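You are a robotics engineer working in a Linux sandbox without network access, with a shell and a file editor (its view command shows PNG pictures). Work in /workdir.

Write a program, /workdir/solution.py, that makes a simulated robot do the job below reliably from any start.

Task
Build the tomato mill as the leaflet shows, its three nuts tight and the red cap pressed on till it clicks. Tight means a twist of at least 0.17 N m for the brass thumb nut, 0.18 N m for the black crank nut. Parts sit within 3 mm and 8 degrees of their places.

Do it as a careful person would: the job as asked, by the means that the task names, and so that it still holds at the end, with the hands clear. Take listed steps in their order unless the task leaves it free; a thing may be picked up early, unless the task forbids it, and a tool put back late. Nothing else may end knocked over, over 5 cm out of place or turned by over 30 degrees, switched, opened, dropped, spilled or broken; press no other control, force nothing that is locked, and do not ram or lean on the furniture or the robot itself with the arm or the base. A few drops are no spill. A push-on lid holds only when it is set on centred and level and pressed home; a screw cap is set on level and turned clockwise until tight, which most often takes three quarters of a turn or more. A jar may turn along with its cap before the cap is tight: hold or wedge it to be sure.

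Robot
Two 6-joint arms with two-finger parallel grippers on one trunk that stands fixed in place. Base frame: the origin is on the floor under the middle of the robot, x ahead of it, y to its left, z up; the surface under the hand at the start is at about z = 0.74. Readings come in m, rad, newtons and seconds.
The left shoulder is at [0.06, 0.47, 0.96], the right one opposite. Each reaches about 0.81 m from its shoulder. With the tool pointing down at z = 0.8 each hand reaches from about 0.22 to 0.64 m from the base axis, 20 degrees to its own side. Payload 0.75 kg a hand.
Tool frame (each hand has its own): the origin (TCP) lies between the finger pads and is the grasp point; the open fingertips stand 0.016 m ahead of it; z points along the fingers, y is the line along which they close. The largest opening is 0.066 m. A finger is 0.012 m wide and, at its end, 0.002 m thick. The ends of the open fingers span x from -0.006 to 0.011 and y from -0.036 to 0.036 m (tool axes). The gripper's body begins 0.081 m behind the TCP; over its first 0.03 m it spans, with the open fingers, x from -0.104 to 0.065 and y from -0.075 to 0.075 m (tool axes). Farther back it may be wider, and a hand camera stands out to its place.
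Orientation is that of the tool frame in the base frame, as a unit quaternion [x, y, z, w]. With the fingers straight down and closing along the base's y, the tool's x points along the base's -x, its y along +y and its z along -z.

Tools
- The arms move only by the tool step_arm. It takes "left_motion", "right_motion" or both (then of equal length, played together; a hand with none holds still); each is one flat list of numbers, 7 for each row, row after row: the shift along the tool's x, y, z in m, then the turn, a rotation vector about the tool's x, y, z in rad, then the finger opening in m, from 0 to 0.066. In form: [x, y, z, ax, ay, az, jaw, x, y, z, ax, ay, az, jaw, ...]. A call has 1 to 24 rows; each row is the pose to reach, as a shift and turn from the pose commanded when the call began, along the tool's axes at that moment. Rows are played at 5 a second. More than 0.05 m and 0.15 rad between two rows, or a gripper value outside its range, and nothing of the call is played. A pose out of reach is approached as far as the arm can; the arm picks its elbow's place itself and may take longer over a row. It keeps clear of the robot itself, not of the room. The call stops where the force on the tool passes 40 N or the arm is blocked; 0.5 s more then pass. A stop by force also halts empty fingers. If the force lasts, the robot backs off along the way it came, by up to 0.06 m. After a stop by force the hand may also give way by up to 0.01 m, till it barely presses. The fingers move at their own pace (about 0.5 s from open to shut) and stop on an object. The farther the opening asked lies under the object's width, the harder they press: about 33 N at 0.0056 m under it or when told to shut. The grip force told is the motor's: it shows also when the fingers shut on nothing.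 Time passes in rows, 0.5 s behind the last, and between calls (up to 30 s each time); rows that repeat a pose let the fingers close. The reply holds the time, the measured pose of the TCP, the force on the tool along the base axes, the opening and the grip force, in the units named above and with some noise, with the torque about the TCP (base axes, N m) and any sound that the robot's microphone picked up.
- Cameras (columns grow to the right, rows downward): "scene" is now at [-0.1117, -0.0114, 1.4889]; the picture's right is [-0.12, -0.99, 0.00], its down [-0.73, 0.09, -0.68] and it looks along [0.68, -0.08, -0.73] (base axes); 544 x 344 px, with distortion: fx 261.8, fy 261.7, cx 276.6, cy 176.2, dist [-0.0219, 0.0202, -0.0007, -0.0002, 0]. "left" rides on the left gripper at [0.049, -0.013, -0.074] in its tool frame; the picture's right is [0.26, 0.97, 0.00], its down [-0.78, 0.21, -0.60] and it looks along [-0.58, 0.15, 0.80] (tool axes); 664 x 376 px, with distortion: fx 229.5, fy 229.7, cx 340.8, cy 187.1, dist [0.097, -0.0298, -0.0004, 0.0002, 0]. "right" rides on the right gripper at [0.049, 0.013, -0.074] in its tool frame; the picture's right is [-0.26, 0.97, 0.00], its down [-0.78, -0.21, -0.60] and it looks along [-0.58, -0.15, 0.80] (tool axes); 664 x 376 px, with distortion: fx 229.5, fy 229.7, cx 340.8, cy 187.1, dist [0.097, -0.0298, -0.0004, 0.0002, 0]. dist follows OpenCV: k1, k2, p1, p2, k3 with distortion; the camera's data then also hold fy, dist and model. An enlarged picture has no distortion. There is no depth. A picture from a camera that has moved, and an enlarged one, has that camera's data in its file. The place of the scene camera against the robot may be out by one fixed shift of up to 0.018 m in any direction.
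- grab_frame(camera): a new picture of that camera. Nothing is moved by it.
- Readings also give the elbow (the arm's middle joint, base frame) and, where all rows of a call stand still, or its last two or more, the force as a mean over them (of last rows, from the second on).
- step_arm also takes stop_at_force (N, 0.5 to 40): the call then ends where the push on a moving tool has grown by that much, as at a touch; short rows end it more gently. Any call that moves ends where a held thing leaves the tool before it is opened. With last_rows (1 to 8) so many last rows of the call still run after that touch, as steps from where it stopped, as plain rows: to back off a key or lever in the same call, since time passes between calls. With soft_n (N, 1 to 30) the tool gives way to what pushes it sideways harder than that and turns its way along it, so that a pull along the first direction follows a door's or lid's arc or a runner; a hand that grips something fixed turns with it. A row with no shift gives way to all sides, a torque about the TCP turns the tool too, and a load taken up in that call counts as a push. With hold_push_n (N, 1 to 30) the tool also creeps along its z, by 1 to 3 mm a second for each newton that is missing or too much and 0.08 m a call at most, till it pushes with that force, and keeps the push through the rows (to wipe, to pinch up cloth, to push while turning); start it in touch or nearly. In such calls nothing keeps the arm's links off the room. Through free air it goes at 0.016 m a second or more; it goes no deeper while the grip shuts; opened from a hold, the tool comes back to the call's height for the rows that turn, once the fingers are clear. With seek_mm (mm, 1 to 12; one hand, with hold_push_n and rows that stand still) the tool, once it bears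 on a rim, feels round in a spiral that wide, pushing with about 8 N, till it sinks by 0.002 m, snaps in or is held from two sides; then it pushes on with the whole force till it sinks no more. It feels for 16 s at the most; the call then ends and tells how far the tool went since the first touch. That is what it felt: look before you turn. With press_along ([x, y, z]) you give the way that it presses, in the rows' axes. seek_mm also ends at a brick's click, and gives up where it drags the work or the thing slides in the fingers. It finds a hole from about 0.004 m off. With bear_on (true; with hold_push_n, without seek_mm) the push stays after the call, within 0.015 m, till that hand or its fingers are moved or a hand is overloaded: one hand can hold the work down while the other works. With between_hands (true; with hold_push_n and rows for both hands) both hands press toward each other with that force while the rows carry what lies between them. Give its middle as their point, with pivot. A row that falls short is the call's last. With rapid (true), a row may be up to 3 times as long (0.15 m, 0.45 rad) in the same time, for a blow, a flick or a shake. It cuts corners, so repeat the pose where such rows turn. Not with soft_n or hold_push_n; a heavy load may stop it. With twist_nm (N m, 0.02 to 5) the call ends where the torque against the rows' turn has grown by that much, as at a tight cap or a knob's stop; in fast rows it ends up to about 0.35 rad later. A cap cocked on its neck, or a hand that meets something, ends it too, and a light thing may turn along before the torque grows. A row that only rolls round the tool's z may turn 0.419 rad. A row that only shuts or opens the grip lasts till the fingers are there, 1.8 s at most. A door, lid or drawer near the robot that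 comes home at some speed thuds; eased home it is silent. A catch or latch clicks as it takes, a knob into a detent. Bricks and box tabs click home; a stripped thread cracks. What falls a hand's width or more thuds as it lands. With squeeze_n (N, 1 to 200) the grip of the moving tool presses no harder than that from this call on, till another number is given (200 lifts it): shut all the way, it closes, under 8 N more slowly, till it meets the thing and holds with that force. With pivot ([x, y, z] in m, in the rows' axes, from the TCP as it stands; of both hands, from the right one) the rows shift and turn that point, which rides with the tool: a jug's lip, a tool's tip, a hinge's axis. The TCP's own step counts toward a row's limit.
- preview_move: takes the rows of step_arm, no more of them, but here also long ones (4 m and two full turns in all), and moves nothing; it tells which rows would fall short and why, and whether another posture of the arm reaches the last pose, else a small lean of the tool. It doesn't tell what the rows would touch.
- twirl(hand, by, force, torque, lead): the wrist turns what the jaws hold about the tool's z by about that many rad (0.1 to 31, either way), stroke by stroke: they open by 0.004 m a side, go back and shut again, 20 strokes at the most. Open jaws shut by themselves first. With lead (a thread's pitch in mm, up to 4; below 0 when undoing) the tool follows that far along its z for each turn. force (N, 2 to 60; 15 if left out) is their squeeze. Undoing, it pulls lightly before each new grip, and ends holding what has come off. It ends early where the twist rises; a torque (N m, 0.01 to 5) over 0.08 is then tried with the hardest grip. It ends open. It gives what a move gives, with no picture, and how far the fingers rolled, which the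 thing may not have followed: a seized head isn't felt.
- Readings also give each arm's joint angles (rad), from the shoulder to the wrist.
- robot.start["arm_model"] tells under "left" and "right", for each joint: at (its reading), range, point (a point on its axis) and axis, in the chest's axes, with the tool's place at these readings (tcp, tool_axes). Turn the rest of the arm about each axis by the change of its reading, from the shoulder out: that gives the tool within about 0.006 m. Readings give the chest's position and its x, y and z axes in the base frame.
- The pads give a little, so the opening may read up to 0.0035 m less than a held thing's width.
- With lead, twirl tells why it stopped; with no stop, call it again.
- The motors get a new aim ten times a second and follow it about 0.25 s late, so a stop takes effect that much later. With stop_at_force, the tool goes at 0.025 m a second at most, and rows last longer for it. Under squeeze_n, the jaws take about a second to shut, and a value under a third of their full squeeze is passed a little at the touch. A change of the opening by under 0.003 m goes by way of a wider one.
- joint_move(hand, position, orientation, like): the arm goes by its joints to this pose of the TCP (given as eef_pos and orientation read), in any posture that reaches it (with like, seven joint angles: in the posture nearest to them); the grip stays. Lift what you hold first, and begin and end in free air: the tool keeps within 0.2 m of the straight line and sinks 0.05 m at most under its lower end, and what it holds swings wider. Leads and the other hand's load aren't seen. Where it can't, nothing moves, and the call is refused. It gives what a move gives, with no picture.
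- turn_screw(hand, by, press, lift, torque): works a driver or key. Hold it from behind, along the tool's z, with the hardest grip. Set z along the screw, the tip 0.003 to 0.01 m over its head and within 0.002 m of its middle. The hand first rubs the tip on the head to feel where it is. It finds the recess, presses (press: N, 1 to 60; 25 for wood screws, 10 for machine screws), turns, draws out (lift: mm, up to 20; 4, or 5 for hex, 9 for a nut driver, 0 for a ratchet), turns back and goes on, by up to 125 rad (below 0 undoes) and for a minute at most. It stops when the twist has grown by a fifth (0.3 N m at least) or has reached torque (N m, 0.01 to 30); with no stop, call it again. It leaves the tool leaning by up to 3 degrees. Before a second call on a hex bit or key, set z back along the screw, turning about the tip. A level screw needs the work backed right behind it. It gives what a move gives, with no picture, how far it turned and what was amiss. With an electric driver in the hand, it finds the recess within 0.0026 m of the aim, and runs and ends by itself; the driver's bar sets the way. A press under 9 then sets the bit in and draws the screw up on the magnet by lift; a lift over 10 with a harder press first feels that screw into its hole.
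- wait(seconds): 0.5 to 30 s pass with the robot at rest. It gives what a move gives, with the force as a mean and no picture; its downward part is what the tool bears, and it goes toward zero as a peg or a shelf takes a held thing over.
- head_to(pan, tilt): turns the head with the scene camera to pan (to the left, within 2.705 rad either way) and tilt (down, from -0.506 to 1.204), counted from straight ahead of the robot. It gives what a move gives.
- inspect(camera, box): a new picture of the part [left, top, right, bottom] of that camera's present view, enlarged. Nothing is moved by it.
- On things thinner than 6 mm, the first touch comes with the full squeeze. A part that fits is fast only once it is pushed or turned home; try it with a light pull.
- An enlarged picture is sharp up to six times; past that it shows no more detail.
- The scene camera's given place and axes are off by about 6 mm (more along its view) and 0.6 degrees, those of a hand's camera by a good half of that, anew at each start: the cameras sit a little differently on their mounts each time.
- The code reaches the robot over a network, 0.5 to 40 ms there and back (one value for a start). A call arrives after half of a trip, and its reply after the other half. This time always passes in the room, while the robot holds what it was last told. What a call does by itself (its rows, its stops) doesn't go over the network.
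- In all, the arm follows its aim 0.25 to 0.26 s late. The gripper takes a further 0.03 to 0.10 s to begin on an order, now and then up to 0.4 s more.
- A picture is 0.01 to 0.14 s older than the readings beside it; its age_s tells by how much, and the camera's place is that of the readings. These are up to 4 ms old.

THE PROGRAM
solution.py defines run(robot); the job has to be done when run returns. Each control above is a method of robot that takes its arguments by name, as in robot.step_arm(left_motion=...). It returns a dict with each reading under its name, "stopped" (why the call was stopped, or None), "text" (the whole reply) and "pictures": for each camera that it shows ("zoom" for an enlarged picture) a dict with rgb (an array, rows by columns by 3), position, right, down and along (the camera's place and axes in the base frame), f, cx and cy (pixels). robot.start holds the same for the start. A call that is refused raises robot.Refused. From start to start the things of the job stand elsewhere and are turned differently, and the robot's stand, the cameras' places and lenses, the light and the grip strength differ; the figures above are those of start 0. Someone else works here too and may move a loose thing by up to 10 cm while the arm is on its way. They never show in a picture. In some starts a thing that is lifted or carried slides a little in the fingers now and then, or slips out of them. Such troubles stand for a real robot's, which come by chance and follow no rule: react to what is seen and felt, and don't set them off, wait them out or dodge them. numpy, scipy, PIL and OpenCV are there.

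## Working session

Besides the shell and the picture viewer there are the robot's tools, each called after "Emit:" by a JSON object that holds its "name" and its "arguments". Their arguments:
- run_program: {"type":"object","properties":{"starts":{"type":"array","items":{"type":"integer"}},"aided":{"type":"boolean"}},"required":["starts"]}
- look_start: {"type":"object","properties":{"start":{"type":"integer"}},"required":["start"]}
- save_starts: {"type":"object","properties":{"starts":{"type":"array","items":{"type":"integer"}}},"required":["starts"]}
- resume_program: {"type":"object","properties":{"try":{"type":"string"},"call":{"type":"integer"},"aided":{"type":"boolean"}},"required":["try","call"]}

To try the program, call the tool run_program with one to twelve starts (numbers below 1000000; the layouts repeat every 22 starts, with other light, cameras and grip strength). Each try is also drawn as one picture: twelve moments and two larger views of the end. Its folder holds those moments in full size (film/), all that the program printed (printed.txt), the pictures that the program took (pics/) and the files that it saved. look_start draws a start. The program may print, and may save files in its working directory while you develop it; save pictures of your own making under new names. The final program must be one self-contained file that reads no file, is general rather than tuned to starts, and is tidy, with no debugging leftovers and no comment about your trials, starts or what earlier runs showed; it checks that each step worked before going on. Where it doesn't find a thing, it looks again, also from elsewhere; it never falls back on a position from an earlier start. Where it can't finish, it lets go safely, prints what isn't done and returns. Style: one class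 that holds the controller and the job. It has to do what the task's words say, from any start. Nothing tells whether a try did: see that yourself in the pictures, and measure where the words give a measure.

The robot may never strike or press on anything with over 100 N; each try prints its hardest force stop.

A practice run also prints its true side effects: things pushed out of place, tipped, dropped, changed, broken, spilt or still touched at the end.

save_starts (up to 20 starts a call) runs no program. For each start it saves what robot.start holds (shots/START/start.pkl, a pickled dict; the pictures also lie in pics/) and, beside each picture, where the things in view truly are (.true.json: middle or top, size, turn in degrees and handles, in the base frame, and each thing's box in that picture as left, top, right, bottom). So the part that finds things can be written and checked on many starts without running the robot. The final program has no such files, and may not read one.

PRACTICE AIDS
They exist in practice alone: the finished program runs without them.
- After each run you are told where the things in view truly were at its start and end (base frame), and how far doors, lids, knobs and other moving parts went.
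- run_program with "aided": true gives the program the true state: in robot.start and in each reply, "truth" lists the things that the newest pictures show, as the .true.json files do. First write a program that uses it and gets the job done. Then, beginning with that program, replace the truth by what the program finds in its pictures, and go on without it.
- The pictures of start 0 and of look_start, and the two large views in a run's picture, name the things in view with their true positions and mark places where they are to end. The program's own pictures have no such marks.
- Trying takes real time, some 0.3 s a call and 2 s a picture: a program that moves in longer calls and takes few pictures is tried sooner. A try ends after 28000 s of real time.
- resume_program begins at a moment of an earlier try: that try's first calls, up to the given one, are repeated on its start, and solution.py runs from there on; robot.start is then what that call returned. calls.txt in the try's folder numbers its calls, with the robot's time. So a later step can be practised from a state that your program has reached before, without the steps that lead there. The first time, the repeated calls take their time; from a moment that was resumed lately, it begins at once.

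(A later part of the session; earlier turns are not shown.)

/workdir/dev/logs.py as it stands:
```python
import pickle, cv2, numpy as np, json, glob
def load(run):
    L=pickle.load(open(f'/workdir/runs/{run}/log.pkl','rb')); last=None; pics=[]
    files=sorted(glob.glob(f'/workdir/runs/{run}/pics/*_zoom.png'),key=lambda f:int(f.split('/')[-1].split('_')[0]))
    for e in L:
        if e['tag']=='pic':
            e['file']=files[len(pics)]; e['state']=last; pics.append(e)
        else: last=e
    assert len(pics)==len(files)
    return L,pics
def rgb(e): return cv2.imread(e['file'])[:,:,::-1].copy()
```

```bash
cd /workdir; cat src/c_vision.py src/e_tables.py src/f_find.py
```

```text
# ---------------------------------------------------------------- pictures
# A body is a pair of a shape and its pose. Screens are bodies that only hide others.

def make_picture(rgb, f, centre, eye):
    """An undistorted picture; eye is the camera's pose in the frame that bodies are given in."""
    log = np.log(cv2.GaussianBlur(rgb.astype(np.float32), (0, 0), 0.8) + 14)
    grey = log.mean(axis=2, keepdims=True)
    return SimpleNamespace(rgb=rgb, f=f, centre=np.array(centre), eye=eye, size=np.array(rgb.shape[1::-1]),
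                           image=grey + 2.0 * cv2.GaussianBlur(log - grey, (0, 0), 0.7), half=None, field=None)


def halved(picture):
    if picture.half is None:
        picture.half = make_picture(cv2.pyrDown(picture.rgb), picture.f / 2, picture.centre / 2, None)
    picture.half.eye = picture.eye
    return picture.half


def project(picture, P):
    C = apply(inv(picture.eye), P)
    return picture.centre + picture.f * C[..., :2] / np.maximum(C[..., 2:], 1e-4), C[..., 2]


def on_plane(picture, uv, z):
    """Where the rays through the pixels uv meet the level plane at height z."""
    ray = ((np.asarray(uv) - picture.centre) / picture.f) @ picture.eye[:3, :2].T + picture.eye[:3, 2]
    return picture.eye[:3, 3] + ray * (z - picture.eye[2, 3]) / np.minimum(ray[..., 2:], -1e-3)


def outline(picture, bodies, screens=(), pixels=5.0, margin=3):
    """The bodies' visible edge points: in space, in the picture, and their normals there."""
    eye, found = picture.eye[:3, 3], []
    for shape, T in bodies:
        local = apply(inv(T), eye)
        depth = max(0.05, min(norm(P[0] - local) for P, _ in shape.curves))
        P, tangent = edges(shape, local, pixels * depth / picture.f)
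        found.append((apply(T, P), tangent @ T[:3, :3].T))
    P, tangent = (np.vstack(x) for x in zip(*found))
    uv, depth = project(picture, P)
    along = (project(picture, P + 1e-4 * tangent)[0] - uv) * depth[:, None] / (1e-4 * picture.f)
    keep = (depth > 0.02) & np.all((uv > margin) & (uv < picture.size - 1 - margin), axis=1) & (norm(along) > 0.25)
    for group, slack in ((bodies, 0.2 * MM), (screens, -1.0 * MM)):
        for shape, T in group:
            if keep.any():
                keep[keep] = ~hidden(shape, apply(inv(T), P[keep]), apply(inv(T), eye), slack)
    return P[keep], uv[keep], unit(along[keep])[:, ::-1] * [1, -1]


def steps_across(picture, uv, normal, reach=7):
    """Strength and sub-pixel offset of the picture's edges along each normal."""
    s = np.arange(-reach - 2, reach + 3)
    line, side = uv[:, None] + s[:, None] * normal[:, None], (normal[:, ::-1] * [1, -1])[:, None]
    profile = sum(cv2.remap(picture.image, (line + k * side).astype(np.float32), None, cv2.INTER_LINEAR,
                            borderMode=cv2.BORDER_REPLICATE) for k in (-1.5, 0, 1.5)) / 3
    slope = norm(profile[:, 2:] - profile[:, :-2])
    a, b, c = slope[:, :-2], slope[:, 1:-1], slope[:, 2:]
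    peak, strength = (b > a) & (b >= c), np.maximum(b - 0.035, 0)
    offset = s[2:-2] + np.where(peak, 0.5 * (a - c) / np.minimum(a - 2 * b + c, -1e-9), 0)
    return np.where(peak, strength / (strength + 0.1), 0), offset


Fit = namedtuple('Fit', 'move information share count')


def fit(pictures, bodies, pivot, prior, screens=(), reaches=(6, 4, 3, 2), start=np.zeros(6)):
    """Moves the bodies as one, about the pivot, till their edges meet those of the pictures.

    prior is the covariance of the move. share tells how many of the count edge points were met."""
    move, stiffness = np.array(start, float), np.linalg.inv(prior)
    for reach in reaches:
        moved, terms = [(shape, nudged(T, move, pivot)) for shape, T in bodies], []
        scale = 2 ** max(0, int(np.ceil(np.log2(reach / 6))))
        for picture in pictures:
            for _ in range(scale.bit_length() - 1):
                picture = halved(picture)
            P, uv, normal = outline(picture, moved, screens)
            if len(P) >= 4:
                C = apply(inv(picture.eye), P)
                slope = np.c_[normal, -(normal * C[:, :2]).sum(1) / C[:, 2]] * (picture.f / C[:, 2:])
                slope = slope @ picture.eye[:3, :3].T
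                terms.append((np.c_[slope, np.cross(P - pivot - move[:3], slope)], *steps_across(picture, uv, normal)))
        if not terms:
            if scale > 1:
                continue
            return Fit(np.zeros(6), np.zeros((6, 6)), 0.0, 0)
        J, strength, offset = (np.vstack(x) for x in zip(*terms))
        step, each = np.zeros(6), np.arange(len(J))
        for width in reach / scale * np.array([1.0, 0.8, 0.6, 0.5, 0.5]):
            miss = offset - (J @ step)[:, None]
            score = strength * np.exp(-0.5 * (miss / width) ** 2)
            best = each, score.argmax(axis=1)
            weight = score[best] / (1 + (miss[best] / width) ** 2)
            information = J.T @ (J * weight[:, None])
            step = np.linalg.solve(information + stiffness, J.T @ (weight * offset[best]) - stiffness @ move)
        move = np.r_[move[:3] + step[:3], rotvec(rot(step[3:]) @ rot(move[3:]))]
    return Fit(move, information, float(np.mean((np.abs(miss[best]) < 1.2) & (strength[best] > 0.2))), len(J))


def directions(picture):
    """The picture's edge directions as doubled angles, saturating with contrast."""
    if picture.field is None:
        gx, gy = (cv2.Sobel(picture.image, cv2.CV_32F, i, 1 - i, scale=0.25) for i in (1, 0))
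        xx, yy, xy = (gx * gx).sum(2), (gy * gy).sum(2), (gx * gy).sum(2)
        picture.field = cv2.GaussianBlur(np.dstack([xx - yy, 2 * xy]) / (xx + yy + 0.15 ** 2)[..., None], (0, 0), 1.0)
    return picture.field


def doubled(normal):
    return np.c_[normal[:, 0] ** 2 - normal[:, 1] ** 2, 2 * normal[:, 0] * normal[:, 1]]


def agreement(picture, bodies, screens=()):
    """How well the picture's edges run along the bodies' outline, from -1 to 1."""
    _, uv, normal = outline(picture, bodies, screens, pixels=2.5)
    u, v = np.round(uv).astype(int).T
    return float((directions(picture)[v, u] * doubled(normal)).sum() / max(len(uv), 8))


def slide(picture, bodies, reach, screens=(), count=3):
    """The best scores and shifts, in pixels and within reach, of the bodies' outline over the picture."""
    uv, scale = outline(picture, bodies, margin=-reach)[1], 1
    while len(uv) and np.ptp(uv, axis=0).max() / scale > 130 and scale < 4:
        picture, scale = halved(picture), 2 * scale
    reach = int(reach / scale) + 1
    _, uv, normal = outline(picture, bodies, screens, pixels=2.5, margin=-reach // 2)
    if len(uv) < 4:
        return []
    cell, pad = np.round(uv).astype(int), 2 * reach + 2
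    low = cell.min(axis=0)
    template = np.zeros((*(np.ptp(cell, axis=0) + 1)[::-1], 2), np.float32)
    np.add.at(template, (cell[:, 1] - low[1], cell[:, 0] - low[0]), doubled(normal) / len(uv))
    u, v = low + pad - reach
    window = np.pad(directions(picture), ((pad, pad), (pad, pad), (0, 0)))[
        v:v + template.shape[0] + 2 * reach, u:u + template.shape[1] + 2 * reach]
    score = cv2.matchTemplate(window, template, cv2.TM_CCORR)
    v, u = np.nonzero(score >= cv2.dilate(score, np.ones((5, 5), np.uint8)))
    return [(score[v[i], u[i]], (np.array([u[i], v[i]]) - reach) * scale) for i in np.argsort(-score[v, u])[:count]]


def match(picture, bodies, pivot, prior, screens=(), count=3):
    """Like fit, but first searches the picture as far as the prior allows."""
    uv, depth = project(picture, pivot)
    gain = np.c_[np.eye(2), -(uv - picture.centre) / picture.f] @ picture.eye[:3, :3].T * picture.f / max(depth, 0.02)
    blur = gain @ prior[:3, :3] @ gain.T + np.eye(2)
    reach = min(3.0 * np.sqrt(np.linalg.eigvalsh(blur)[1]), 150)
    starts = [np.zeros(2)] + [by for _, by in slide(picture, bodies, int(reach), screens, count)] * bool(reach > 5)
    fits = [fit([picture], bodies, pivot, prior, screens, (5, 4, 3, 2, 2),
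                prior[:, :3] @ gain.T @ np.linalg.solve(blur, by)) for by in starts]
    return max(fits, key=lambda found: found.share - 0.003 * found.move @ np.linalg.solve(prior, found.move))


# ---------------------------------------------------------------- what is known beforehand

PARTS = {'stand': 'stand', 'bowl': 'bowl', 'hopper': 'hopper', 'sieve': 'sieve', 'rotor': 'rotor',
         'bridge': 'bridge', 'first brass nut': 'brass', 'second brass nut': 'brass', 'crank': 'crank',
         'black nut': 'black', 'grip': 'grip', 'cap': 'cap'}

# turn: the angle after which a part looks the same again, 0 for a round one; weight in N.
Kind = namedtuple('Kind', 'radius height middle turn weight colour')
KINDS = {
    'stand': Kind(0.122, 0.158, 0.0, np.pi, 0.0, 'green'),
    'bowl': Kind(0.061, 0.052, 0.0, 0.0, 2.0, 'red'),
    'hopper': Kind(0.107, 0.066, 0.0, np.pi, 2.0, 'grey'),
    'sieve': Kind(0.047, 0.020, 0.0, 0.0, 0.7, 'grey'),
    'rotor': Kind(0.045, 0.092, 0.0, np.pi / 2, 0.8, 'grey'),
    'bridge': Kind(0.107, 0.010, 0.0, np.pi, 1.0, 'green'),
    'crank': Kind(0.041, 0.055, 0.028, 2 * np.pi, 0.5, 'green'),
    'grip': Kind(0.013, 0.036, 0.0, 0.0, 0.1, 'brown'),
    'brass': Kind(0.013, 0.013, 0.0, 0.0, 0.2, 'yellow'),
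    'black': Kind(0.014, 0.014, 0.0, 0.0, 0.1, 'black'),
    'cap': Kind(0.009, 0.014, 0.0, 0.0, 0.05, 'red'),
}

# Ranges of redness, blueness and brightness, as logarithms against the table's wood.
COLOURS = {
    'green': ((-9, -0.25), (-9, 9), (-9, 9)),
    'red': ((0.36, 9), (-0.05, 9), (-9, 9)),
    'yellow': ((-0.1, 0.4), (-9, -0.38), (-9, 9)),
    'grey': ((-0.25, -0.02), (0.09, 9), (-0.9, 0.15)),
    'brown': ((0.1, 0.6), (-0.4, 0.2), (-9, -0.85)),
    'black': ((-0.25, 0.08), (0.05, 9), (-9, -0.65)),
    'white': ((-0.25, -0.04), (0.12, 9), (-0.35, 9)),
}
TABLE_AREA = np.array([[0.19, -0.72], [0.76, 0.68]])

# An arm's errors: joint offsets, joint flex per N m, shifts of its base and its tip, and a local rest.
ERROR_GROUPS = (6, 12, 15, 18)
ARM_DOUBT = np.diag(np.r_[np.radians([2.5] * 6), np.radians([0, 0.15, 0.3, 0.6, 0.6, 0]), [2 * MM] * 6,
                          [1.0 * MM] * 3, np.radians([0.18] * 3)] ** 2)
POSTURE_SCALE = np.array([1.0, 1.0, 1.0, 0.7, 0.7, 0.4])
HEAD_DOUBT = spread(10, 10, 10, 0.7, 0.7, 0.7)

# How far beyond a joint's reading its aim must lie: per N m of load, at rest, and against the friction.
DRIVE = np.array([[-4, 0, 5], [-3, 0, 11], [-3, 0, 8], [-10, 0, 3], [-10, 0, 4], [-20, 0, 5]]) * 1e-3
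DRIVE_DOUBT = np.array([[0, 1, 2], [1, 3, 3], [1, 3, 3], [3, 1, 2], [3, 2, 2], [0, 1, 2]]) * 1e-3
DRIVE_DRIFT = np.diag([0, 0.3e-3, 0.2e-3]) ** 2
DRIVE_NOISE = np.array([1.0, 1.2, 1.2, 3.0, 3.0, 2.0]) * 1e-3
FINE = np.array([0.3 * MM, 0.3 * MM, 0.6 * MM, 0.007, 0.007, 0.006])

# Where the right hand looks over the table from (the left one mirrors it): place, tilt, roll, lean.
SURVEY = [((0.28, -0.40, 1.03), 0.35, -0.4, 0.3), ((0.50, -0.36, 1.06), 0.1, -1.9, 0.0),
          ((0.56, -0.21, 1.08), 0.5, -2.6, 0.0), ((0.40, -0.20, 1.04), -0.1, -0.6, -0.4),
          ((0.32, -0.08, 1.04), 0.05, 0.9, 0.0), ((0.46, -0.04, 1.07), 0.5, 2.3, 0.2),
          ((0.34, -0.24, 1.06), 0.1, 0.3, 0.3)]
PARKED = np.array([-0.05, -0.55, 2.1, 0.0, 1.55, 0.0])


# ---------------------------------------------------------------- finding things on the table

def ground(picture, stride=1):
    """The point of the table's plane behind each pixel."""
    v, u = np.indices(picture.size[::-1])[:, ::stride, ::stride]
    return on_plane(picture, np.dstack([u, v]), TABLE)


def over_table(P):
    return np.all((P[..., :2] > TABLE_AREA[0]) & (P[..., :2] < TABLE_AREA[1]), axis=-1)


def covered(picture, bodies):
    """The pixels in and right beside the bodies."""
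    P = ground(picture, 3)
    mask = np.zeros(P.shape[:2], bool)
    for shape, T in bodies:
        mask |= hidden(shape, apply(inv(T), P.reshape(-1, 3) - MM * Z), apply(inv(T), picture.eye[:3, 3]),
                       -MM).reshape(mask.shape)
    mask = cv2.dilate(mask.astype(np.uint8), np.ones((3, 3), np.uint8))
    return cv2.resize(mask, None, fx=3, fy=3, interpolation=cv2.INTER_NEAREST)[:picture.size[1], :picture.size[0]] > 0


def sort_colours(picture):
    """Gives a picture a mask for each colour, and one of the table's pixels that nothing known explains."""
    picture.unexplained = over_table(ground(picture)) & ~covered(picture, picture.screens)
    log = np.log(cv2.GaussianBlur(picture.rgb.astype(np.float32), (0, 0), 1.0) + 8)
    log -= np.median(log[picture.unexplained], axis=0) if picture.unexplained.any() else 0
    tints = (log[..., 0] - log[..., 1], log[..., 2] - log[..., 1], log[..., 1])
    picture.colours = {name: np.all([(low < tint) & (tint < high) for tint, (low, high) in zip(tints, ranges)], axis=0)
                       for name, ranges in COLOURS.items()}


def patches(pictures, kind):
    """Places where a part's colour gathers, the strongest first."""
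    found = []
    for picture in pictures:
        scale = picture.f / project(picture, on_plane(picture, picture.size / 2, TABLE))[1]
        mask = (picture.colours[kind.colour] & picture.unexplained).astype(np.float32)
        width = max(1.5, 0.22 * kind.radius * scale)
        density, around = (cv2.GaussianBlur(cv2.pyrDown(mask), (0, 0), k * width) for k in (1, 2.5))
        density -= around * (2.0 if kind.radius < 0.02 else 0.0)
        for v, u in np.argwhere((density > 0.025) & (density >= cv2.dilate(density, np.ones((5, 5), np.uint8)))):
            uv = 2.0 * np.array([u, v])
            room = min(*uv, *(picture.size - uv)) / (kind.radius * scale + 10)
            found.append((density[v, u] * min(room, 1), picture, on_plane(picture, uv, TABLE + 0.015)))
    return sorted(found, key=lambda patch: -patch[0])


def sweep(picture, shape, kind, point, rest):
    """The best pose near a point, and its score, for a part that lies on the table in the given way."""
    period = kind.turn if rest[2, 2] > 0.99 else 2 * np.pi
    best = 0.0, None
    reach = int((0.6 * kind.radius + 0.5 * min(kind.height, 0.05) + 0.006) * picture.f / project(picture, point)[1])
    for yaw in np.arange(0, period, 0.12 if kind.radius > 0.1 else 0.2) if period else [0.0]:
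        T = shift([*point[:2], TABLE]) @ spin(yaw) @ rest @ shift(-kind.middle * X)
        for score, by in slide(picture, [(shape, T)], min(reach, 120), picture.screens, 1):
            if score > best[0]:
                middle = np.r_[point[:2], TABLE + kind.height / 3]
                best = score, shift(on_plane(picture, project(picture, middle)[0] + by, middle[2]) - middle) @ T
    return best


def spot(pictures, name, rest=np.eye(4)):
    """Looks for a kind of part in colour-sorted pictures; gives its pose, the picture and a score, or None."""
    shape, kind = SHAPES[name], KINDS[name]
    tried, best = [], None
    for _, picture, point in patches(pictures, kind):
        if len(tried) == 10 or any(norm(point - other) < 0.4 * kind.radius + 0.004 for other in tried):
            continue
        tried.append(point)
        T = sweep(picture, shape, kind, point, rest)[1]
        if T is None:
            continue
        for prior in spread(8, 8, 0.3, 0.3, 0.3, 6), spread(3, 3, 0.3, 0.3, 0.3, 3):
            T = max((nudged(T, np.r_[0, 0, 0, 0, 0, a]) for a in np.arange(-16, 17) * 0.035 if kind.turn or not a),
                    key=lambda turned: agreement(picture, [(shape, turned)], picture.screens))
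            T = nudged(T, match(picture, [(shape, T)], T[:3, 3], prior, picture.screens, 1).move)
        score = agreement(picture, [(shape, T)], picture.screens)
        whole = len(outline(picture, [(shape, T)], margin=-1000)[0])
        score *= min(1.0, 1.3 * len(outline(picture, [(shape, T)], picture.screens)[0]) / max(whole, 1))
        if best is None or score > best[2]:
            best = T, picture, score
        if score > 0.5:
            break
    return best


def leaflet_block(picture):
    """The standing leaflet as an obstacle: a slab behind the lower edge of the white patch at the back."""
    P = ground(picture)
    white = picture.colours['white'] & (P[..., 0] > 0.62) & (P[..., 0] < 1.1) & (np.abs(P[..., 1]) < 0.75)
    white = cv2.morphologyEx(white.astype(np.uint8), cv2.MORPH_CLOSE, np.ones((5, 5), np.uint8))
    count, labels, stats, _ = cv2.connectedComponentsWithStats(cv2.morphologyEx(white, cv2.MORPH_OPEN, np.ones((7, 7))))
    ends = np.array([[0.71, -0.7], [0.71, 0.7]])
    if count > 1:
        sheet = labels == 1 + stats[1:, cv2.CC_STAT_AREA].argmax()
        hull = cv2.convexHull(P[sheet][:, :2].astype(np.float32))[:, 0]
        hull = cv2.approxPolyDP(hull, 0.012, True)[:, 0]
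        sides = [np.array(side) for side in zip(hull, np.roll(hull, 1, axis=0)) if abs(side[0][1] - side[1][1]) > 0.2]
        ends = min(sides, key=lambda side: side[:, 0].mean(), default=ends)
    along = unit(ends[1] - ends[0])
    ends = ends + np.outer([-0.02, 0.02], along)
    corners = np.vstack([ends - [0.005, 0], ends + [0.1, 0]]) / MM
    return block(np.vstack([at_height(corners, TABLE / MM), at_height(corners, TABLE / MM + 280)]))
```

```bash
cd /workdir; cat src/g_class.py; cat dev/data.py; cat mont.py; cat dev/u3.py
```

```text
# ---------------------------------------------------------------- the controller and the job

class MillBuilder:
    """Drives the arms, keeps the estimate of the scene, and builds the mill step by step."""

    def __init__(self, robot):
        self.robot = robot
        self.covariance = np.zeros((0, 0))
        self.head = SimpleNamespace(error=np.zeros(6), slot=self.new_slot(HEAD_DOUBT))
        self.arms = {hand: SimpleNamespace(
            q=None, aim=None, jaw=OPEN, opening=OPEN, force=None, held=None, mount=camera_mount(hand),
            error=np.zeros(len(ARM_DOUBT)), slot=self.new_slot(ARM_DOUBT), looked_from=np.zeros(6),
            drive=DRIVE.copy(), drive_doubt=np.array([np.diag(row ** 2) for row in DRIVE_DOUBT]))
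            for hand in SIDE}
        self.parts = {name: SimpleNamespace(
            name=name, kind=kind, shape=SHAPES[kind], pose=None, mounted=False, slot=self.new_slot(np.eye(6)))
            for name, kind in PARTS.items()}
        self.read(robot.start)
        for arm in self.arms.values():
            arm.aim = arm.q

    # ------------------------------------------------------------ the estimate

    def new_slot(self, doubt):
        first = len(self.covariance)
        self.covariance = np.pad(self.covariance, (0, len(doubt)))
        self.covariance[first:, first:] = doubt
        return slice(first, first + len(doubt))

    def forget(self, slot, doubt):
        self.covariance[slot], self.covariance[:, slot] = 0, 0
        self.covariance[slot, slot] = doubt

    def read(self, reply):
        """Takes in a reply's readings; the tool's pose is told more finely than the joint angles."""
        weights = np.array([6, 6, 6, 1, 1, 1.0])
        for hand, arm in self.arms.items():
            q = np.delete(np.array(reply[hand + '_joint angles']), 2)
            told = pose(Rotation.from_quat(reply[hand + '_orientation']).as_matrix(), reply[hand + '_eef_pos'])
            J = jacobian(hand, q) * weights[:, None]
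            arm.q = q + np.linalg.solve(J.T @ J + np.eye(6), J.T @ (weights * twist(forward(hand, q), told)))
            arm.opening, arm.force = reply[hand + '_opening'], np.array(reply[hand + '_contact_force'])
        return reply

    def loads(self, hand, q, push=np.zeros(3)):
        held = self.arms[hand].held
        return joint_loads(hand, q, -push - (KINDS[held.part.kind].weight * Z if held else 0))

    def tool(self, hand, q=None):
        """The true pose of the tool at the joint readings q, or as it stands."""
        arm = self.arms[hand]
        q = arm.q if q is None else q
        offsets, flex, base, tip, local = np.split(arm.error, ERROR_GROUPS)
        return nudged(shift(base) @ forward(hand, q + offsets + flex * self.loads(hand, q)) @ shift(tip), local)

    def joints(self, hand, T):
        """The joint readings at which the tool truly has the pose T; None if it cannot get there."""
        offsets, flex, base, tip, local = np.split(self.arms[hand].error, ERROR_GROUPS)
        true = inverse(hand, shift(-base) @ nudged(T, -local) @ shift(-tip))
        if true is None or true[2] < JOINT_LOW[2]:
            return None
        q = true - offsets - flex * self.loads(hand, true - offsets)
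        q = true - offsets - flex * self.loads(hand, q)
        q[5] = wrap(q[5])
        return q if np.all((q > JOINT_LOW) & (q < JOINT_HIGH)) else None

    def snap(self, camera, point=None, radius=None):
        """A picture, of the whole view or enlarged about a point of the room."""
        native = self.robot.start['pictures'][camera]
        size = np.array(native['rgb'].shape[1::-1])
        middle, half = size / 2, size / 2
        if point is not None:
            seen = apply(inv(self.head.pose if camera == 'scene' else self.tool(camera) @ self.arms[camera].mount),
                         point)
            depth = max(seen[2], 0.03)
            slope = np.clip(seen[:2] / depth, -1.4, 1.4)
            slope *= 1 + native['dist'][0] * (slope @ slope) + native['dist'][1] * (slope @ slope) ** 2
            half = size / size[1] * np.clip(native['f'] * radius / depth, size[1] / 12, size[1] / 2)
            middle = np.clip(native['f'] * slope + [native['cx'], native['cy']], half, size - half)
        box = [int(round(value)) for value in (*(middle - half), *(middle + half))]
        shot = self.robot.inspect(camera=camera, box=box)['pictures']['zoom']
        picture = make_picture(shot['rgb'], shot['f'], (shot['cx'], shot['cy']), None)
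        picture.camera = camera
        if camera == 'scene':
            axes = Rotation.from_matrix(np.c_[shot['right'], shot['down'], shot['along']]).as_matrix()
            self.head.pose = picture.told = pose(axes, shot['position'])
        else:
            picture.q, picture.opening = self.arms[camera].q, self.arms[camera].opening
        return self.placed(picture)

    def placed(self, picture):
        """Gives a picture its camera's pose and its screens as they are estimated now."""
        if picture.camera == 'scene':
            picture.eye, picture.screens = nudged(picture.told, self.head.error), []
        else:
            arm, picture.tool = self.arms[picture.camera], self.tool(picture.camera, picture.q)
            picture.eye = picture.tool @ arm.mount
            picture.screens = [(fingers(picture.opening), picture.tool)]
            if arm.held:
                picture.screens.append((arm.held.part.shape, picture.tool @ arm.held.pose))
        return picture

    def sensitivity(self, picture, pivot, part=None):
        """How each error of the estimate moves a part, about the pivot, against a picture's camera."""
        H = np.zeros((6, len(self.covariance)))
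        if part:
            H[:, part.slot] = lever(part.pose[:3, 3], pivot)
        if picture.camera == 'scene':
            H[:, self.head.slot] = -lever(picture.eye[:3, 3], pivot)
            return H
        arm, T = self.arms[picture.camera], picture.tool
        # What the model of the arm leaves unexplained holds only near the posture in which it was seen.
        local = slice(arm.slot.stop - 6, arm.slot.stop)
        kept = np.exp(-norm((picture.q - arm.looked_from) * POSTURE_SCALE))
        arm.looked_from = picture.q
        arm.error[-6:] *= kept
        self.covariance[local] *= kept
        self.covariance[:, local] *= kept
        self.covariance[local, local] += (1 - kept ** 2) * ARM_DOUBT[-6:, -6:]
        self.placed(picture)
        J = jacobian(picture.camera, picture.q + arm.error[:6])
        columns = np.c_[J, J * self.loads(picture.camera, picture.q), np.eye(6, 3), np.eye(6, 3) @ T[:3, :3], np.eye(6)]
        H[:, arm.slot] = -lever(T[:3, 3], pivot) @ columns
        return H

    def absorb(self, H, prior, found):
        """The Kalman update for a fit that was made with this prior."""
        gain = self.covariance @ H.T @ np.linalg.inv(prior)
        self.covariance -= gain @ (prior - np.linalg.inv(np.linalg.inv(prior) + found.information)) @ gain.T
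        self.covariance = (self.covariance + self.covariance.T) / 2
        change = gain @ found.move
        for owner in (self.head, *self.arms.values()):
            owner.error += change[owner.slot]
        for part in self.lying():
            part.pose = nudged(part.pose, change[part.slot])

    def lying(self):
        """The parts whose place is known and that no hand holds."""
        return [part for part in self.parts.values() if part.pose is not None]

    # ------------------------------------------------------------ moving

    def play(self, hand, path, push=np.zeros(3), learn=True, **options):
        """Leads a hand through a list of joint readings; each aim lies beyond by the sag and the friction."""
        arm = self.arms[hand]
        aims, last, way = [arm.aim], arm.q, np.zeros(6)
        for q in path:
            if q is not last:
                way, before = np.sign(q - last) * (np.abs(q - last) > 2e-4), last
            last, aim = q, q + (np.c_[self.loads(hand, q, push), np.ones(6), way] * arm.drive).sum(axis=1)
            step = twist(forward(hand, aims[-1]), forward(hand, aim))
            aims += list(np.linspace(aims[-1], aim, int(max(norm(step[:3]) / 0.046, norm(step[3:]) / 0.14)) + 2)[1:])
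        first = arm.q
        for i in range(1, len(aims), 24):
            back = inv(forward(hand, arm.aim))
            steps = [back @ forward(hand, aim) for aim in aims[i:i + 24]]
            rows = [float(value) for T in steps for value in (*T[:3, 3], *rotvec(T[:3, :3]), arm.jaw)]
            reply = self.read(self.robot.step_arm(**{hand + '_motion': rows}, **options))
            arm.aim = arm.q if reply['stopped'] else aims[i:i + 24][-1]
            if reply['stopped']:
                return reply
        if learn:
            self.learn_drive(hand, way, np.abs(arm.q - first) < 4e-4)
        return reply

    def learn_drive(self, hand, way, stuck):
        """Refines each moved joint's sag and friction from how far it came to rest short of its aim."""
        arm = self.arms[hand]
        terms = np.c_[self.loads(hand, arm.q), np.ones(6), way]
        lag = arm.aim - arm.q + way * stuck * 1.5e-3
        for j in np.flatnonzero(way):
            doubt = arm.drive_doubt[j] + DRIVE_DRIFT
            gain = doubt @ terms[j] / (terms[j] @ doubt @ terms[j] + DRIVE_NOISE[j] ** 2)
            arm.drive[j] += gain * (lag[j] - terms[j] @ arm.drive[j])
            arm.drive_doubt[j] = doubt - np.outer(gain, terms[j] @ doubt)
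        arm.drive[:, 2] = np.clip(arm.drive[:, 2], 0, 0.025)

    def correction(self, hand, goal):
        """Joint readings nearer to a goal; small errors are left to the wrist, which sticks the least."""
        q = self.arms[hand].q
        J, miss = jacobian(hand, q) / FINE[:, None], twist(self.tool(hand), goal) / FINE
        options = []
        for large in product((0, 1), repeat=3):
            used = J * [*large, 1, 1, 1]
            step = np.linalg.solve(used.T @ used + 400 * np.eye(6), used.T @ miss)
            options.append((norm(miss - used @ step) ** 2 + 2.5 * sum(large), q + step))
        return min(options, key=lambda option: option[0])[1]

    def settle(self, hand, goal, slack=1.5):
        """Brings the tool to a nearby pose in free air, within slack times the finest steps it can make."""
        for _ in range(8):
            if np.all(np.abs(twist(self.tool(hand), goal)) < slack * FINE):
                return
            self.play(hand, [self.correction(hand, goal)] * 2)

    def in_steps(self, hand, corners, pace):
        """Joint readings along straight joint moves between corners, with the tool at most pace apart."""
        path = []
        for a, b in zip(corners, corners[1:]):
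            T = [forward(hand, q) for q in np.linspace(a, b, 4)]
            steps = np.array([twist(A, B) for A, B in zip(T, T[1:])])
            path += list(np.linspace(a, b, int(3 * max(norm(steps[:, :3]).max() / pace,
                                                       norm(steps[:, 3:]).max() / 0.13)) + 2)[1:])
        return path


import sys,pickle,json,glob; sys.path.insert(0,'/workdir/dev'); sys.path.insert(0,'/workdir')
from mill import *
import mill
from mont import mont
np.set_printoptions(linewidth=220,suppress=True,precision=2)
NAMES={'tomato mill stand':'stand','sauce bowl':'bowl','mill hopper':'hopper','sieve disc':'sieve','mill rotor':'rotor','mill bridge':'bridge','mill crank':'crank','wooden grip':'grip','brass thumb nut':'brass','black crank nut':'black','red grip cap':'cap'}
def truth_parts(things):
    out=[]
    for t in things:
        if t['name'] in NAMES:
            n=NAMES[t['name']]; T=pose(rot_z(np.radians(t['yaw'])),[*t['centre'][:2],0.74])
            if n=='crank': T=T@shift([-0.0275,0,0])
            out.append((n,T))
    return out
def survey(s):
    D=pickle.load(open(f'/workdir/runs/011_start{s}/survey.pkl','rb')); P=[]
    for d in D['pics']:
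        p=make_picture(d['rgb'],d['f'],d['centre'],d['eye']); vars(p).update(d); p.screens=[]; P.append(p)
    return P,truth_parts(D['truth']),D
STARTS=[1,2,4,6,7,8,9,11,12,13,14,15]
def draw(pic,bodies,screens=(),scale=2,crop=None,pixels=4,colour=(255,255,0),im=None):
    if im is None: im=cv2.resize(pic.rgb[:,:,::-1],None,fx=scale,fy=scale,interpolation=cv2.INTER_CUBIC)
    if not bodies: return im
    P,uv,n=outline(pic,bodies,screens,pixels)
    for p in (uv+0.5)*scale-0.5: cv2.circle(im,tuple(np.round(p*16).astype(int).tolist()),10,colour,-1,cv2.LINE_AA,4)
    if crop and len(uv):
        a=np.maximum((uv.min(0)-crop)*scale,0).astype(int); b=((uv.max(0)+crop)*scale).astype(int); im=im[a[1]:b[1],a[0]:b[0]]
    return im
def fitsize(im,w,h):
    k=min(w/im.shape[1],h/im.shape[0]); return cv2.resize(im,None,fx=k,fy=k,interpolation=cv2.INTER_AREA if k<1 else cv2.INTER_CUBIC)
import sys, cv2, numpy as np
def mont(files, out, cols=2, scale=1.0, label=True):
    ims=[cv2.imread(f) if isinstance(f,str) else f for f in files]
    ims=[cv2.resize(i,None,fx=scale,fy=scale,interpolation=cv2.INTER_CUBIC if scale>1 else cv2.INTER_AREA) for i in ims]
    h=max(i.shape[0] for i in ims); w=max(i.shape[1] for i in ims)
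    rows=(len(ims)+cols-1)//cols
    M=np.zeros((rows*h,cols*w,3),np.uint8)
    for k,i in enumerate(ims):
        y,x=k//cols*h,k%cols*w
        M[y:y+i.shape[0],x:x+i.shape[1]]=i
        if label and isinstance(files[k],str): cv2.putText(M,files[k].split('/')[-1][:-4],(x+3,y+12),0,0.4,(0,255,255),1)
    cv2.imwrite(out,M)
if __name__=='__main__':
    mont(sys.argv[4:],sys.argv[1],int(sys.argv[2]),float(sys.argv[3]))
from data import *
import time
ORDER=['stand','bowl','hopper','bridge','sieve','crank','rotor','brass','brass','grip','black','cap']
for s in STARTS:
    P,tp,D=survey(s); t0=time.process_time(); pics=P[1:4]; line=''
    for p in P[:4]: sort_colours(p)
    res=[]
    for n in ORDER:
        r=spot(pics,n)
        if r is None: line+=f' {n}:NONE'; continue
        T,p,sc=r; c=[G for k,G in tp if k==n]
        if c:
            G=min(c,key=lambda G:norm(G[:3,3]-T[:3,3])); e=norm(G[:3,3]-T[:3,3])*1000; dy=np.degrees(wrap(heading(G[:,0])-heading(T[:,0]),KINDS[n].turn)) if KINDS[n].turn else 0
        else: e=dy=-1
        line+=f' {n[:3]}:{sc:.2f}/{e:.0f}'+(f'/{dy:.0f}' if dy else '')
        for p in pics: p.unexplained&=~covered(p,[(SHAPES[n],T)])
    B=leaflet_block(P[0]).blocks[0]; f=B[B[:,0]<-0.9][0]
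    lf=[t for t in D['truth'] if 'leaf' in t['name']]
    print(s,line,'%.1fs'%(time.process_time()-t0),'wall',f[[1,3]],np.sort(B[abs(B[:,1])>0.9][:,3]*-np.sign(B[abs(B[:,1])>0.9][:,1])),[(t['centre'][:2],t['yaw'],t['size']) for t in lf])
```

```bash
cd /workdir; cat solution.py | head -150; cat dev/t3.py; ls runs; ls runs/011_start1; cat shots/0/pics/*scene*.true.json | head -c 4000
```

```text
import sys, pickle; sys.path.insert(0,'/workdir/dev')
from mill import *
np.set_printoptions(linewidth=200,suppress=True,precision=1)
def run(robot):
    m=MillBuilder(robot); out=open('out.txt','w'); rng=np.random.default_rng(1); rec=[]
    def P(*a): print(*a,file=out,flush=True)
    def go(h,q):
        path=m.in_steps(h,[m.arms[h].q,q],0.04); r=m.play(h,path+[path[-1]])
    for h in SIDE: go(h,PARKED)
    def raw(h,aim,n=2):
        a=m.arms[h]; T=inv(forward(h,a.aim))@forward(h,aim); q0=a.q; a0=a.aim
        m.read(robot.step_arm(**{h+'_motion':[float(v) for v in (*T[:3,3],*rotvec(T[:3,:3]),0.066)]*n})); a.aim=aim
    for h,p,tilt,roll in (('right',[0.36,-0.05,0.93],0,0.5),('left',[0.38,0.25,0.95],0.3,-1.0)):
        a=m.arms[h]; T0=pointing(h,np.array(p),tilt,roll); go(h,m.joints(h,T0))
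        for k in range(6): m.play(h,[a.q+np.array([1,1,-1,1,1,1])*0.008*(1,1,-1,-1,1,-1)[k]]*2)
        P(a.drive.T*1000)
        for rep in range(3):
          for V in (1,2,3):
            G=shift(rng.normal(0,3,3)*MM)@T0; m.play(h,[m.joints(h,shift(0.012*Z)@G)]*2); m.play(h,[m.joints(h,shift(0.004*Z)@G),m.joints(h,G)]); es=[]
            for it in range(9):
                if it>=6: G=shift(-1.5*MM*Z)@G
                miss=twist(m.tool(h),G); J=jacobian(h,a.q)
                if it<6 and norm(miss[:2])<0.5*MM and abs(miss[2])<1.5*MM: es.append(norm(miss[:2])); continue
                if V==1: m.play(h,[m.correction(h,G)]*2)
                if V==2:
                    d=np.r_[np.linalg.solve(J[:3,:3],miss[:3]),0,0,0]; d*=np.abs(d)>0.7e-3; way=np.sign(d); q0=a.q
                    aim=np.where(way!=0,a.q+d+(np.c_[m.loads(h,a.q),np.ones(6),way]*a.drive).sum(1),a.aim)
                    raw(h,aim); m.learn_drive(h,way,np.abs(a.q-q0)<4e-4)
                if V==3:
                    raw(h,inverse(h,shift(miss[:3])@forward(h,a.aim)))
                es.append(norm(twist(m.tool(h),G)[:2]))
            rec.append((V,*es)); P(V,np.array(es)*1000,twist(m.tool(h),G)[2:]*1000)
        P(a.drive.T*1000); go(h,PARKED)
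    np.save('rec.npy',rec)
import sys; sys.path.insert(0,'/workdir/dev'); sys.path.insert(0,'/workdir')
from logs import *; from ba import *; from mont import mont
def handeye(pic,h,o):
    keep=pic.eye; pic.eye=mount(h); piv=pic.eye[:3,3].copy(); prior=np.diag([.003]*3+[.005]*3)**2; best=None; b=[(fingers(o),np.eye(4))]
    for sc,sh in slide(pic,b,40):
        d=pic.eye[:3,:2]@sh*0.09/pic.f
        for dz in(-.005,0,.005):
            x,info,share=fit([pic],b,piv,prior,(),(12,8,6,4,3,2),np.r_[d+pic.eye[:3,2]*dz,0,0,0])
            if best is None or share>best[0]: best=(share,x)
    pic.eye=keep
    return inv(nudged(np.eye(4),best[1],piv))@mount(h),best[0]
def solve(run):
    L,P=load(run); out=[]
    truth={}
    for e in P:
        for t in e['truth'] or []: truth.setdefault((t['name'],tuple(t['centre'])),t)
    tp=truth_parts(truth.values())
    tp=[(n,T) for n,T in tp]
    parts=[(make(n),T) for n,T in tp if n not in('rotor',)]
    HE={}
    for h in SIDE:
        c=[handeye(picture(e),h,0.066) for e in P if e['cam']==h and e['name'].split()[0] in('calib','full')][:4]
        X=np.array([a[:3,3] for a,s in c]); HE[h]=max(c,key=lambda a:a[1])[0]; print(run,h,((X.mean(0)-mount(h)[:3,3])*1000).round(1),(X.std(0)*1000).round(2))
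    last=None
    for e in P:
        k=e['name'].split()[0]; pic=picture(e); h=e['cam']
        if k in('calib','wig','full','all'):
            if h!='scene':
                Tr=pic.eye@inv(mount(h)); pic.eye=Tr@HE[h]; scr=[(fingers(0.066),Tr)]
            else: scr=[]
            piv=pic.eye[:3,3]+pic.eye[:3,2]*(0.09 if h!='scene' else 0); prior=np.diag([.01]*3+[.06]*3)**2; best=None
            for sc,sh in slide(pic,parts,50,scr,4):
              for rz in (-0.04,0,0.04):
                w=pic.eye[:3,:3]@np.array([-sh[1],sh[0],0])/pic.f*1.3+rz*pic.eye[:3,2]
                x,info,share=fit([pic],parts,piv,prior,scr,(20,12,8,6,4,3,2),np.r_[0,0,0,w])
                if best is None or share>best[2]: best=(x,info,share)
            C=inv(nudged(np.eye(4),best[0],piv)); last=dict(C=C,share=best[2],info=best[1],eye=C@pic.eye,screen=None if h=='scene' else C@Tr,read=None if h=='scene' else Tr)
        elif h!='scene' and k!='close' or k=='gripper': continue
        out.append(dict(e=e,**last))
    return dict(views=out,tp=tp,HE=HE)
if __name__=='__main__':
    for run in sys.argv[1:]:
        R=solve(run); pickle.dump(R,open(f'/workdir/dev/{run}.pkl','wb'))
        print(np.round([v['share'] for v in R['views'] if v['e']['name'].split()[0] in('calib','full','all')],2))
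002_start1
003_start0
004_start0
005_start0
006_start0
006_start10
006_start3
006_start8
007_start16
007_start18
008_start0
008_start5
009_start0
010_start0
011_start1
011_start11
011_start12
011_start13
011_start14
011_start15
011_start2
011_start4
011_start6
011_start7
011_start8
011_start9
012_start0
013_start0
014_start0
014_start1
014_start2
calls.txt
film
film.png
out.txt
pics
printed.txt
solution.py
survey.pkl
{"time_s": 0.0, "things": [{"name": "tomato mill stand", "centre": [0.459, -0.091, 0.819], "size": [0.23, 0.12, 0.158], "yaw": -96.0, "tilt": 0, "foot_top_z": [0.74, 0.898], "box": [244, 170, 310, 216]}, {"name": "sauce bowl", "centre": [0.392, 0.136, 0.766], "size": [0.122, 0.119, 0.053], "yaw": -88.0, "tilt": 0, "foot_top_z": [0.74, 0.793], "box": [188, 200, 228, 235]}, {"name": "mill hopper", "centre": [0.367, -0.386, 0.773], "size": [0.212, 0.148, 0.066], "yaw": -83.0, "tilt": 0, "foot_top_z": [0.74, 0.806], "box": [339, 187, 402, 229]}, {"name": "sieve disc", "centre": [0.417, 0.336, 0.75], "size": [0.094, 0.094, 0.02], "yaw": 123.0, "tilt": 0, "foot_top_z": [0.74, 0.76], "box": [135, 211, 165, 236]}, {"name": "mill rotor", "centre": [0.618, 0.056, 0.786], "size": [0.086, 0.086, 0.092], "yaw": -159.0, "tilt": 0, "foot_top_z": [0.74, 0.832], "box": [228, 161, 245, 180]}, {"name": "mill bridge", "centre": [0.332, -0.085, 0.745], "size": [0.212, 0.024, 0.01], "yaw": -96.0, "tilt": 0, "foot_top_z": [0.74, 0.75], "box": [246, 229, 314, 237]}, {"name": "mill crank", "centre": [0.628, -0.112, 0.767], "size": [0.079, 0.02, 0.055], "yaw": -90.0, "tilt": 0, "foot_top_z": [0.74, 0.795], "box": [268, 157, 287, 171]}, {"name": "wooden grip", "centre": [0.267, -0.139, 0.758], "size": [0.026, 0.026, 0.036], "yaw": -94.0, "tilt": 0, "foot_top_z": [0.74, 0.776], "box":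 [296, 241, 305, 254]}, {"name": "brass thumb nut", "centre": [0.287, 0.172, 0.746], "size": [0.025, 0.025, 0.013], "yaw": 144.0, "tilt": 0, "foot_top_z": [0.74, 0.753], "box": [192, 249, 202, 258]}, {"name": "brass thumb nut", "centre": [0.612, -0.241, 0.746], "size": [0.025, 0.025, 0.013], "yaw": -87.0, "tilt": 0, "foot_top_z": [0.74, 0.753], "box": [307, 165, 313, 170]}, {"name": "black crank nut", "centre": [0.619, -0.397, 0.747], "size": [0.028, 0.028, 0.014], "yaw": 97.0, "tilt": 0, "foot_top_z": [0.74, 0.754], "box": [344, 160, 352, 166]}, {"name": "red grip cap", "centre": [0.532, -0.341, 0.747], "size": [0.018, 0.018, 0.014], "yaw": 61.0, "tilt": 0, "foot_top_z": [0.74, 0.754], "box": [338, 178, 343, 184]}]}
```

View /workdir/start0/pics/000_scene.png

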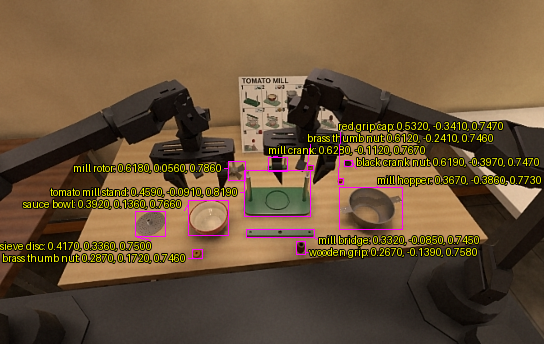

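```bash
cd /workdir; ls v | head -100; ls runs/002_start1/pics | head -30; cat runs/011_start1/solution.py
```

```text
a.png
a2.png
b.png
d_rotor.png
d_stand.png
o1.txt
o2.txt
000_left.json
000_left.png
000_right.json
000_right.png
000_scene.json
000_scene.png
import sys, pickle; sys.path.insert(0,'/workdir/dev')
from mill import *
np.set_printoptions(linewidth=200,suppress=True,precision=1)
def run(robot):
    m=MillBuilder(robot); out=open('out.txt','w'); pics=[]
    def P(*a): print(*a,file=out,flush=True)
    def go(h,q):
        path=m.in_steps(h,[m.arms[h].q,q],0.04); r=m.play(h,path+[path[-1]])
        if r['stopped']: print(r['stopped'])
    def keep(p): pics.append({k:v for k,v in vars(p).items() if k not in('image','screens')})
    for h in SIDE: go(h,PARKED)
    m.read(robot.head_to(pan=0.0,tilt=0.87))
    keep(m.snap('scene'))
    for y in (0.36,0.0,-0.38): keep(m.snap('scene',np.array([0.44,y,TABLE]),0.2))
    truth=robot.inspect(camera='scene',box=[0,0,544,344]).get('truth')
    for h in SIDE:
        for i,(p,t,r,l) in enumerate(SURVEY):
            T=pointing(h,np.array(p)*[1,SIDE[h],1],t,r,l); q=m.joints(h,T)
            if q is None: P('no',i); continue
            go(h,q); P(h,i,'arrive',twist(m.tool(h),T)*1000)
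            keep(m.snap(h))
            if i in (0,4,5):
                for d in ([0,0,0],[1.5,-1,-3],[-1,2,0]):
                    G=shift(np.array(d)*MM)@T; n=0; es=[]
                    while n<8 and not np.all(np.abs(twist(m.tool(h),G))<1.5*FINE):
                        m.play(h,[m.correction(h,G)]*2); n+=1; es.append(np.abs(twist(m.tool(h),G)/FINE).max())
                    P('   settle',n,np.array(es))
        go(h,PARKED); P(m.arms[h].drive.T*1000)
    pickle.dump(dict(pics=pics,truth=truth,start=robot.start),open('survey.pkl','wb'))
```

```bash
cd /workdir; ls runs/003_start0/pics runs/004_start0/pics runs/005_start0/pics | head -120; ls pics
```

```text
runs/003_start0/pics:
000_left.json
000_left.png
000_right.json
000_right.png
000_scene.json
000_scene.png
004_scene.json
004_scene.png
005_zoom.json
005_zoom.png
006_zoom.json
006_zoom.png
007_zoom.json
007_zoom.png
008_zoom.json
008_zoom.png
009_zoom.json
009_zoom.png
010_zoom.json
010_zoom.png
011_zoom.json
011_zoom.png
012_zoom.json
012_zoom.png
013_zoom.json
013_zoom.png

runs/004_start0/pics:
000_left.json
000_left.png
000_right.json
000_right.png
000_scene.json
000_scene.png
004_scene.json
004_scene.png
005_zoom.json
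005_zoom.png
006_scene.json
006_scene.png
007_zoom.json
007_zoom.png
009_right.json
009_right.png
010_zoom.json
010_zoom.png
011_right.json
011_right.png
012_zoom.json
012_zoom.png
013_right.json
013_right.png
014_zoom.json
014_zoom.png
015_right.json
015_right.png
016_zoom.json
016_zoom.png
017_right.json
017_right.png
018_zoom.json
018_zoom.png
019_right.json
019_right.png
020_zoom.json
020_zoom.png
021_right.json
021_right.png
022_zoom.json
022_zoom.png
023_right.json
023_right.png
024_zoom.json
024_zoom.png
025_right.json
025_right.png
026_zoom.json
026_zoom.png

runs/005_start0/pics:
000_left.json
000_left.png
000_right.json
000_right.png
000_scene.json
000_scene.png
090_right.json
090_right.png
091_zoom.json
091_zoom.png
092_zoom.json
092_zoom.png
```

```bash
cd /workdir; python mont.py v/a.png 2 1.0 runs/004_start0/pics/005_zoom.png runs/004_start0/pics/007_zoom.png runs/003_start0/pics/005_zoom.png runs/003_start0/pics/006_zoom.png; python -c "
import cv2; print(cv2.imread('v/a.png').shape)"
```

```text
(692, 1088, 3)
```

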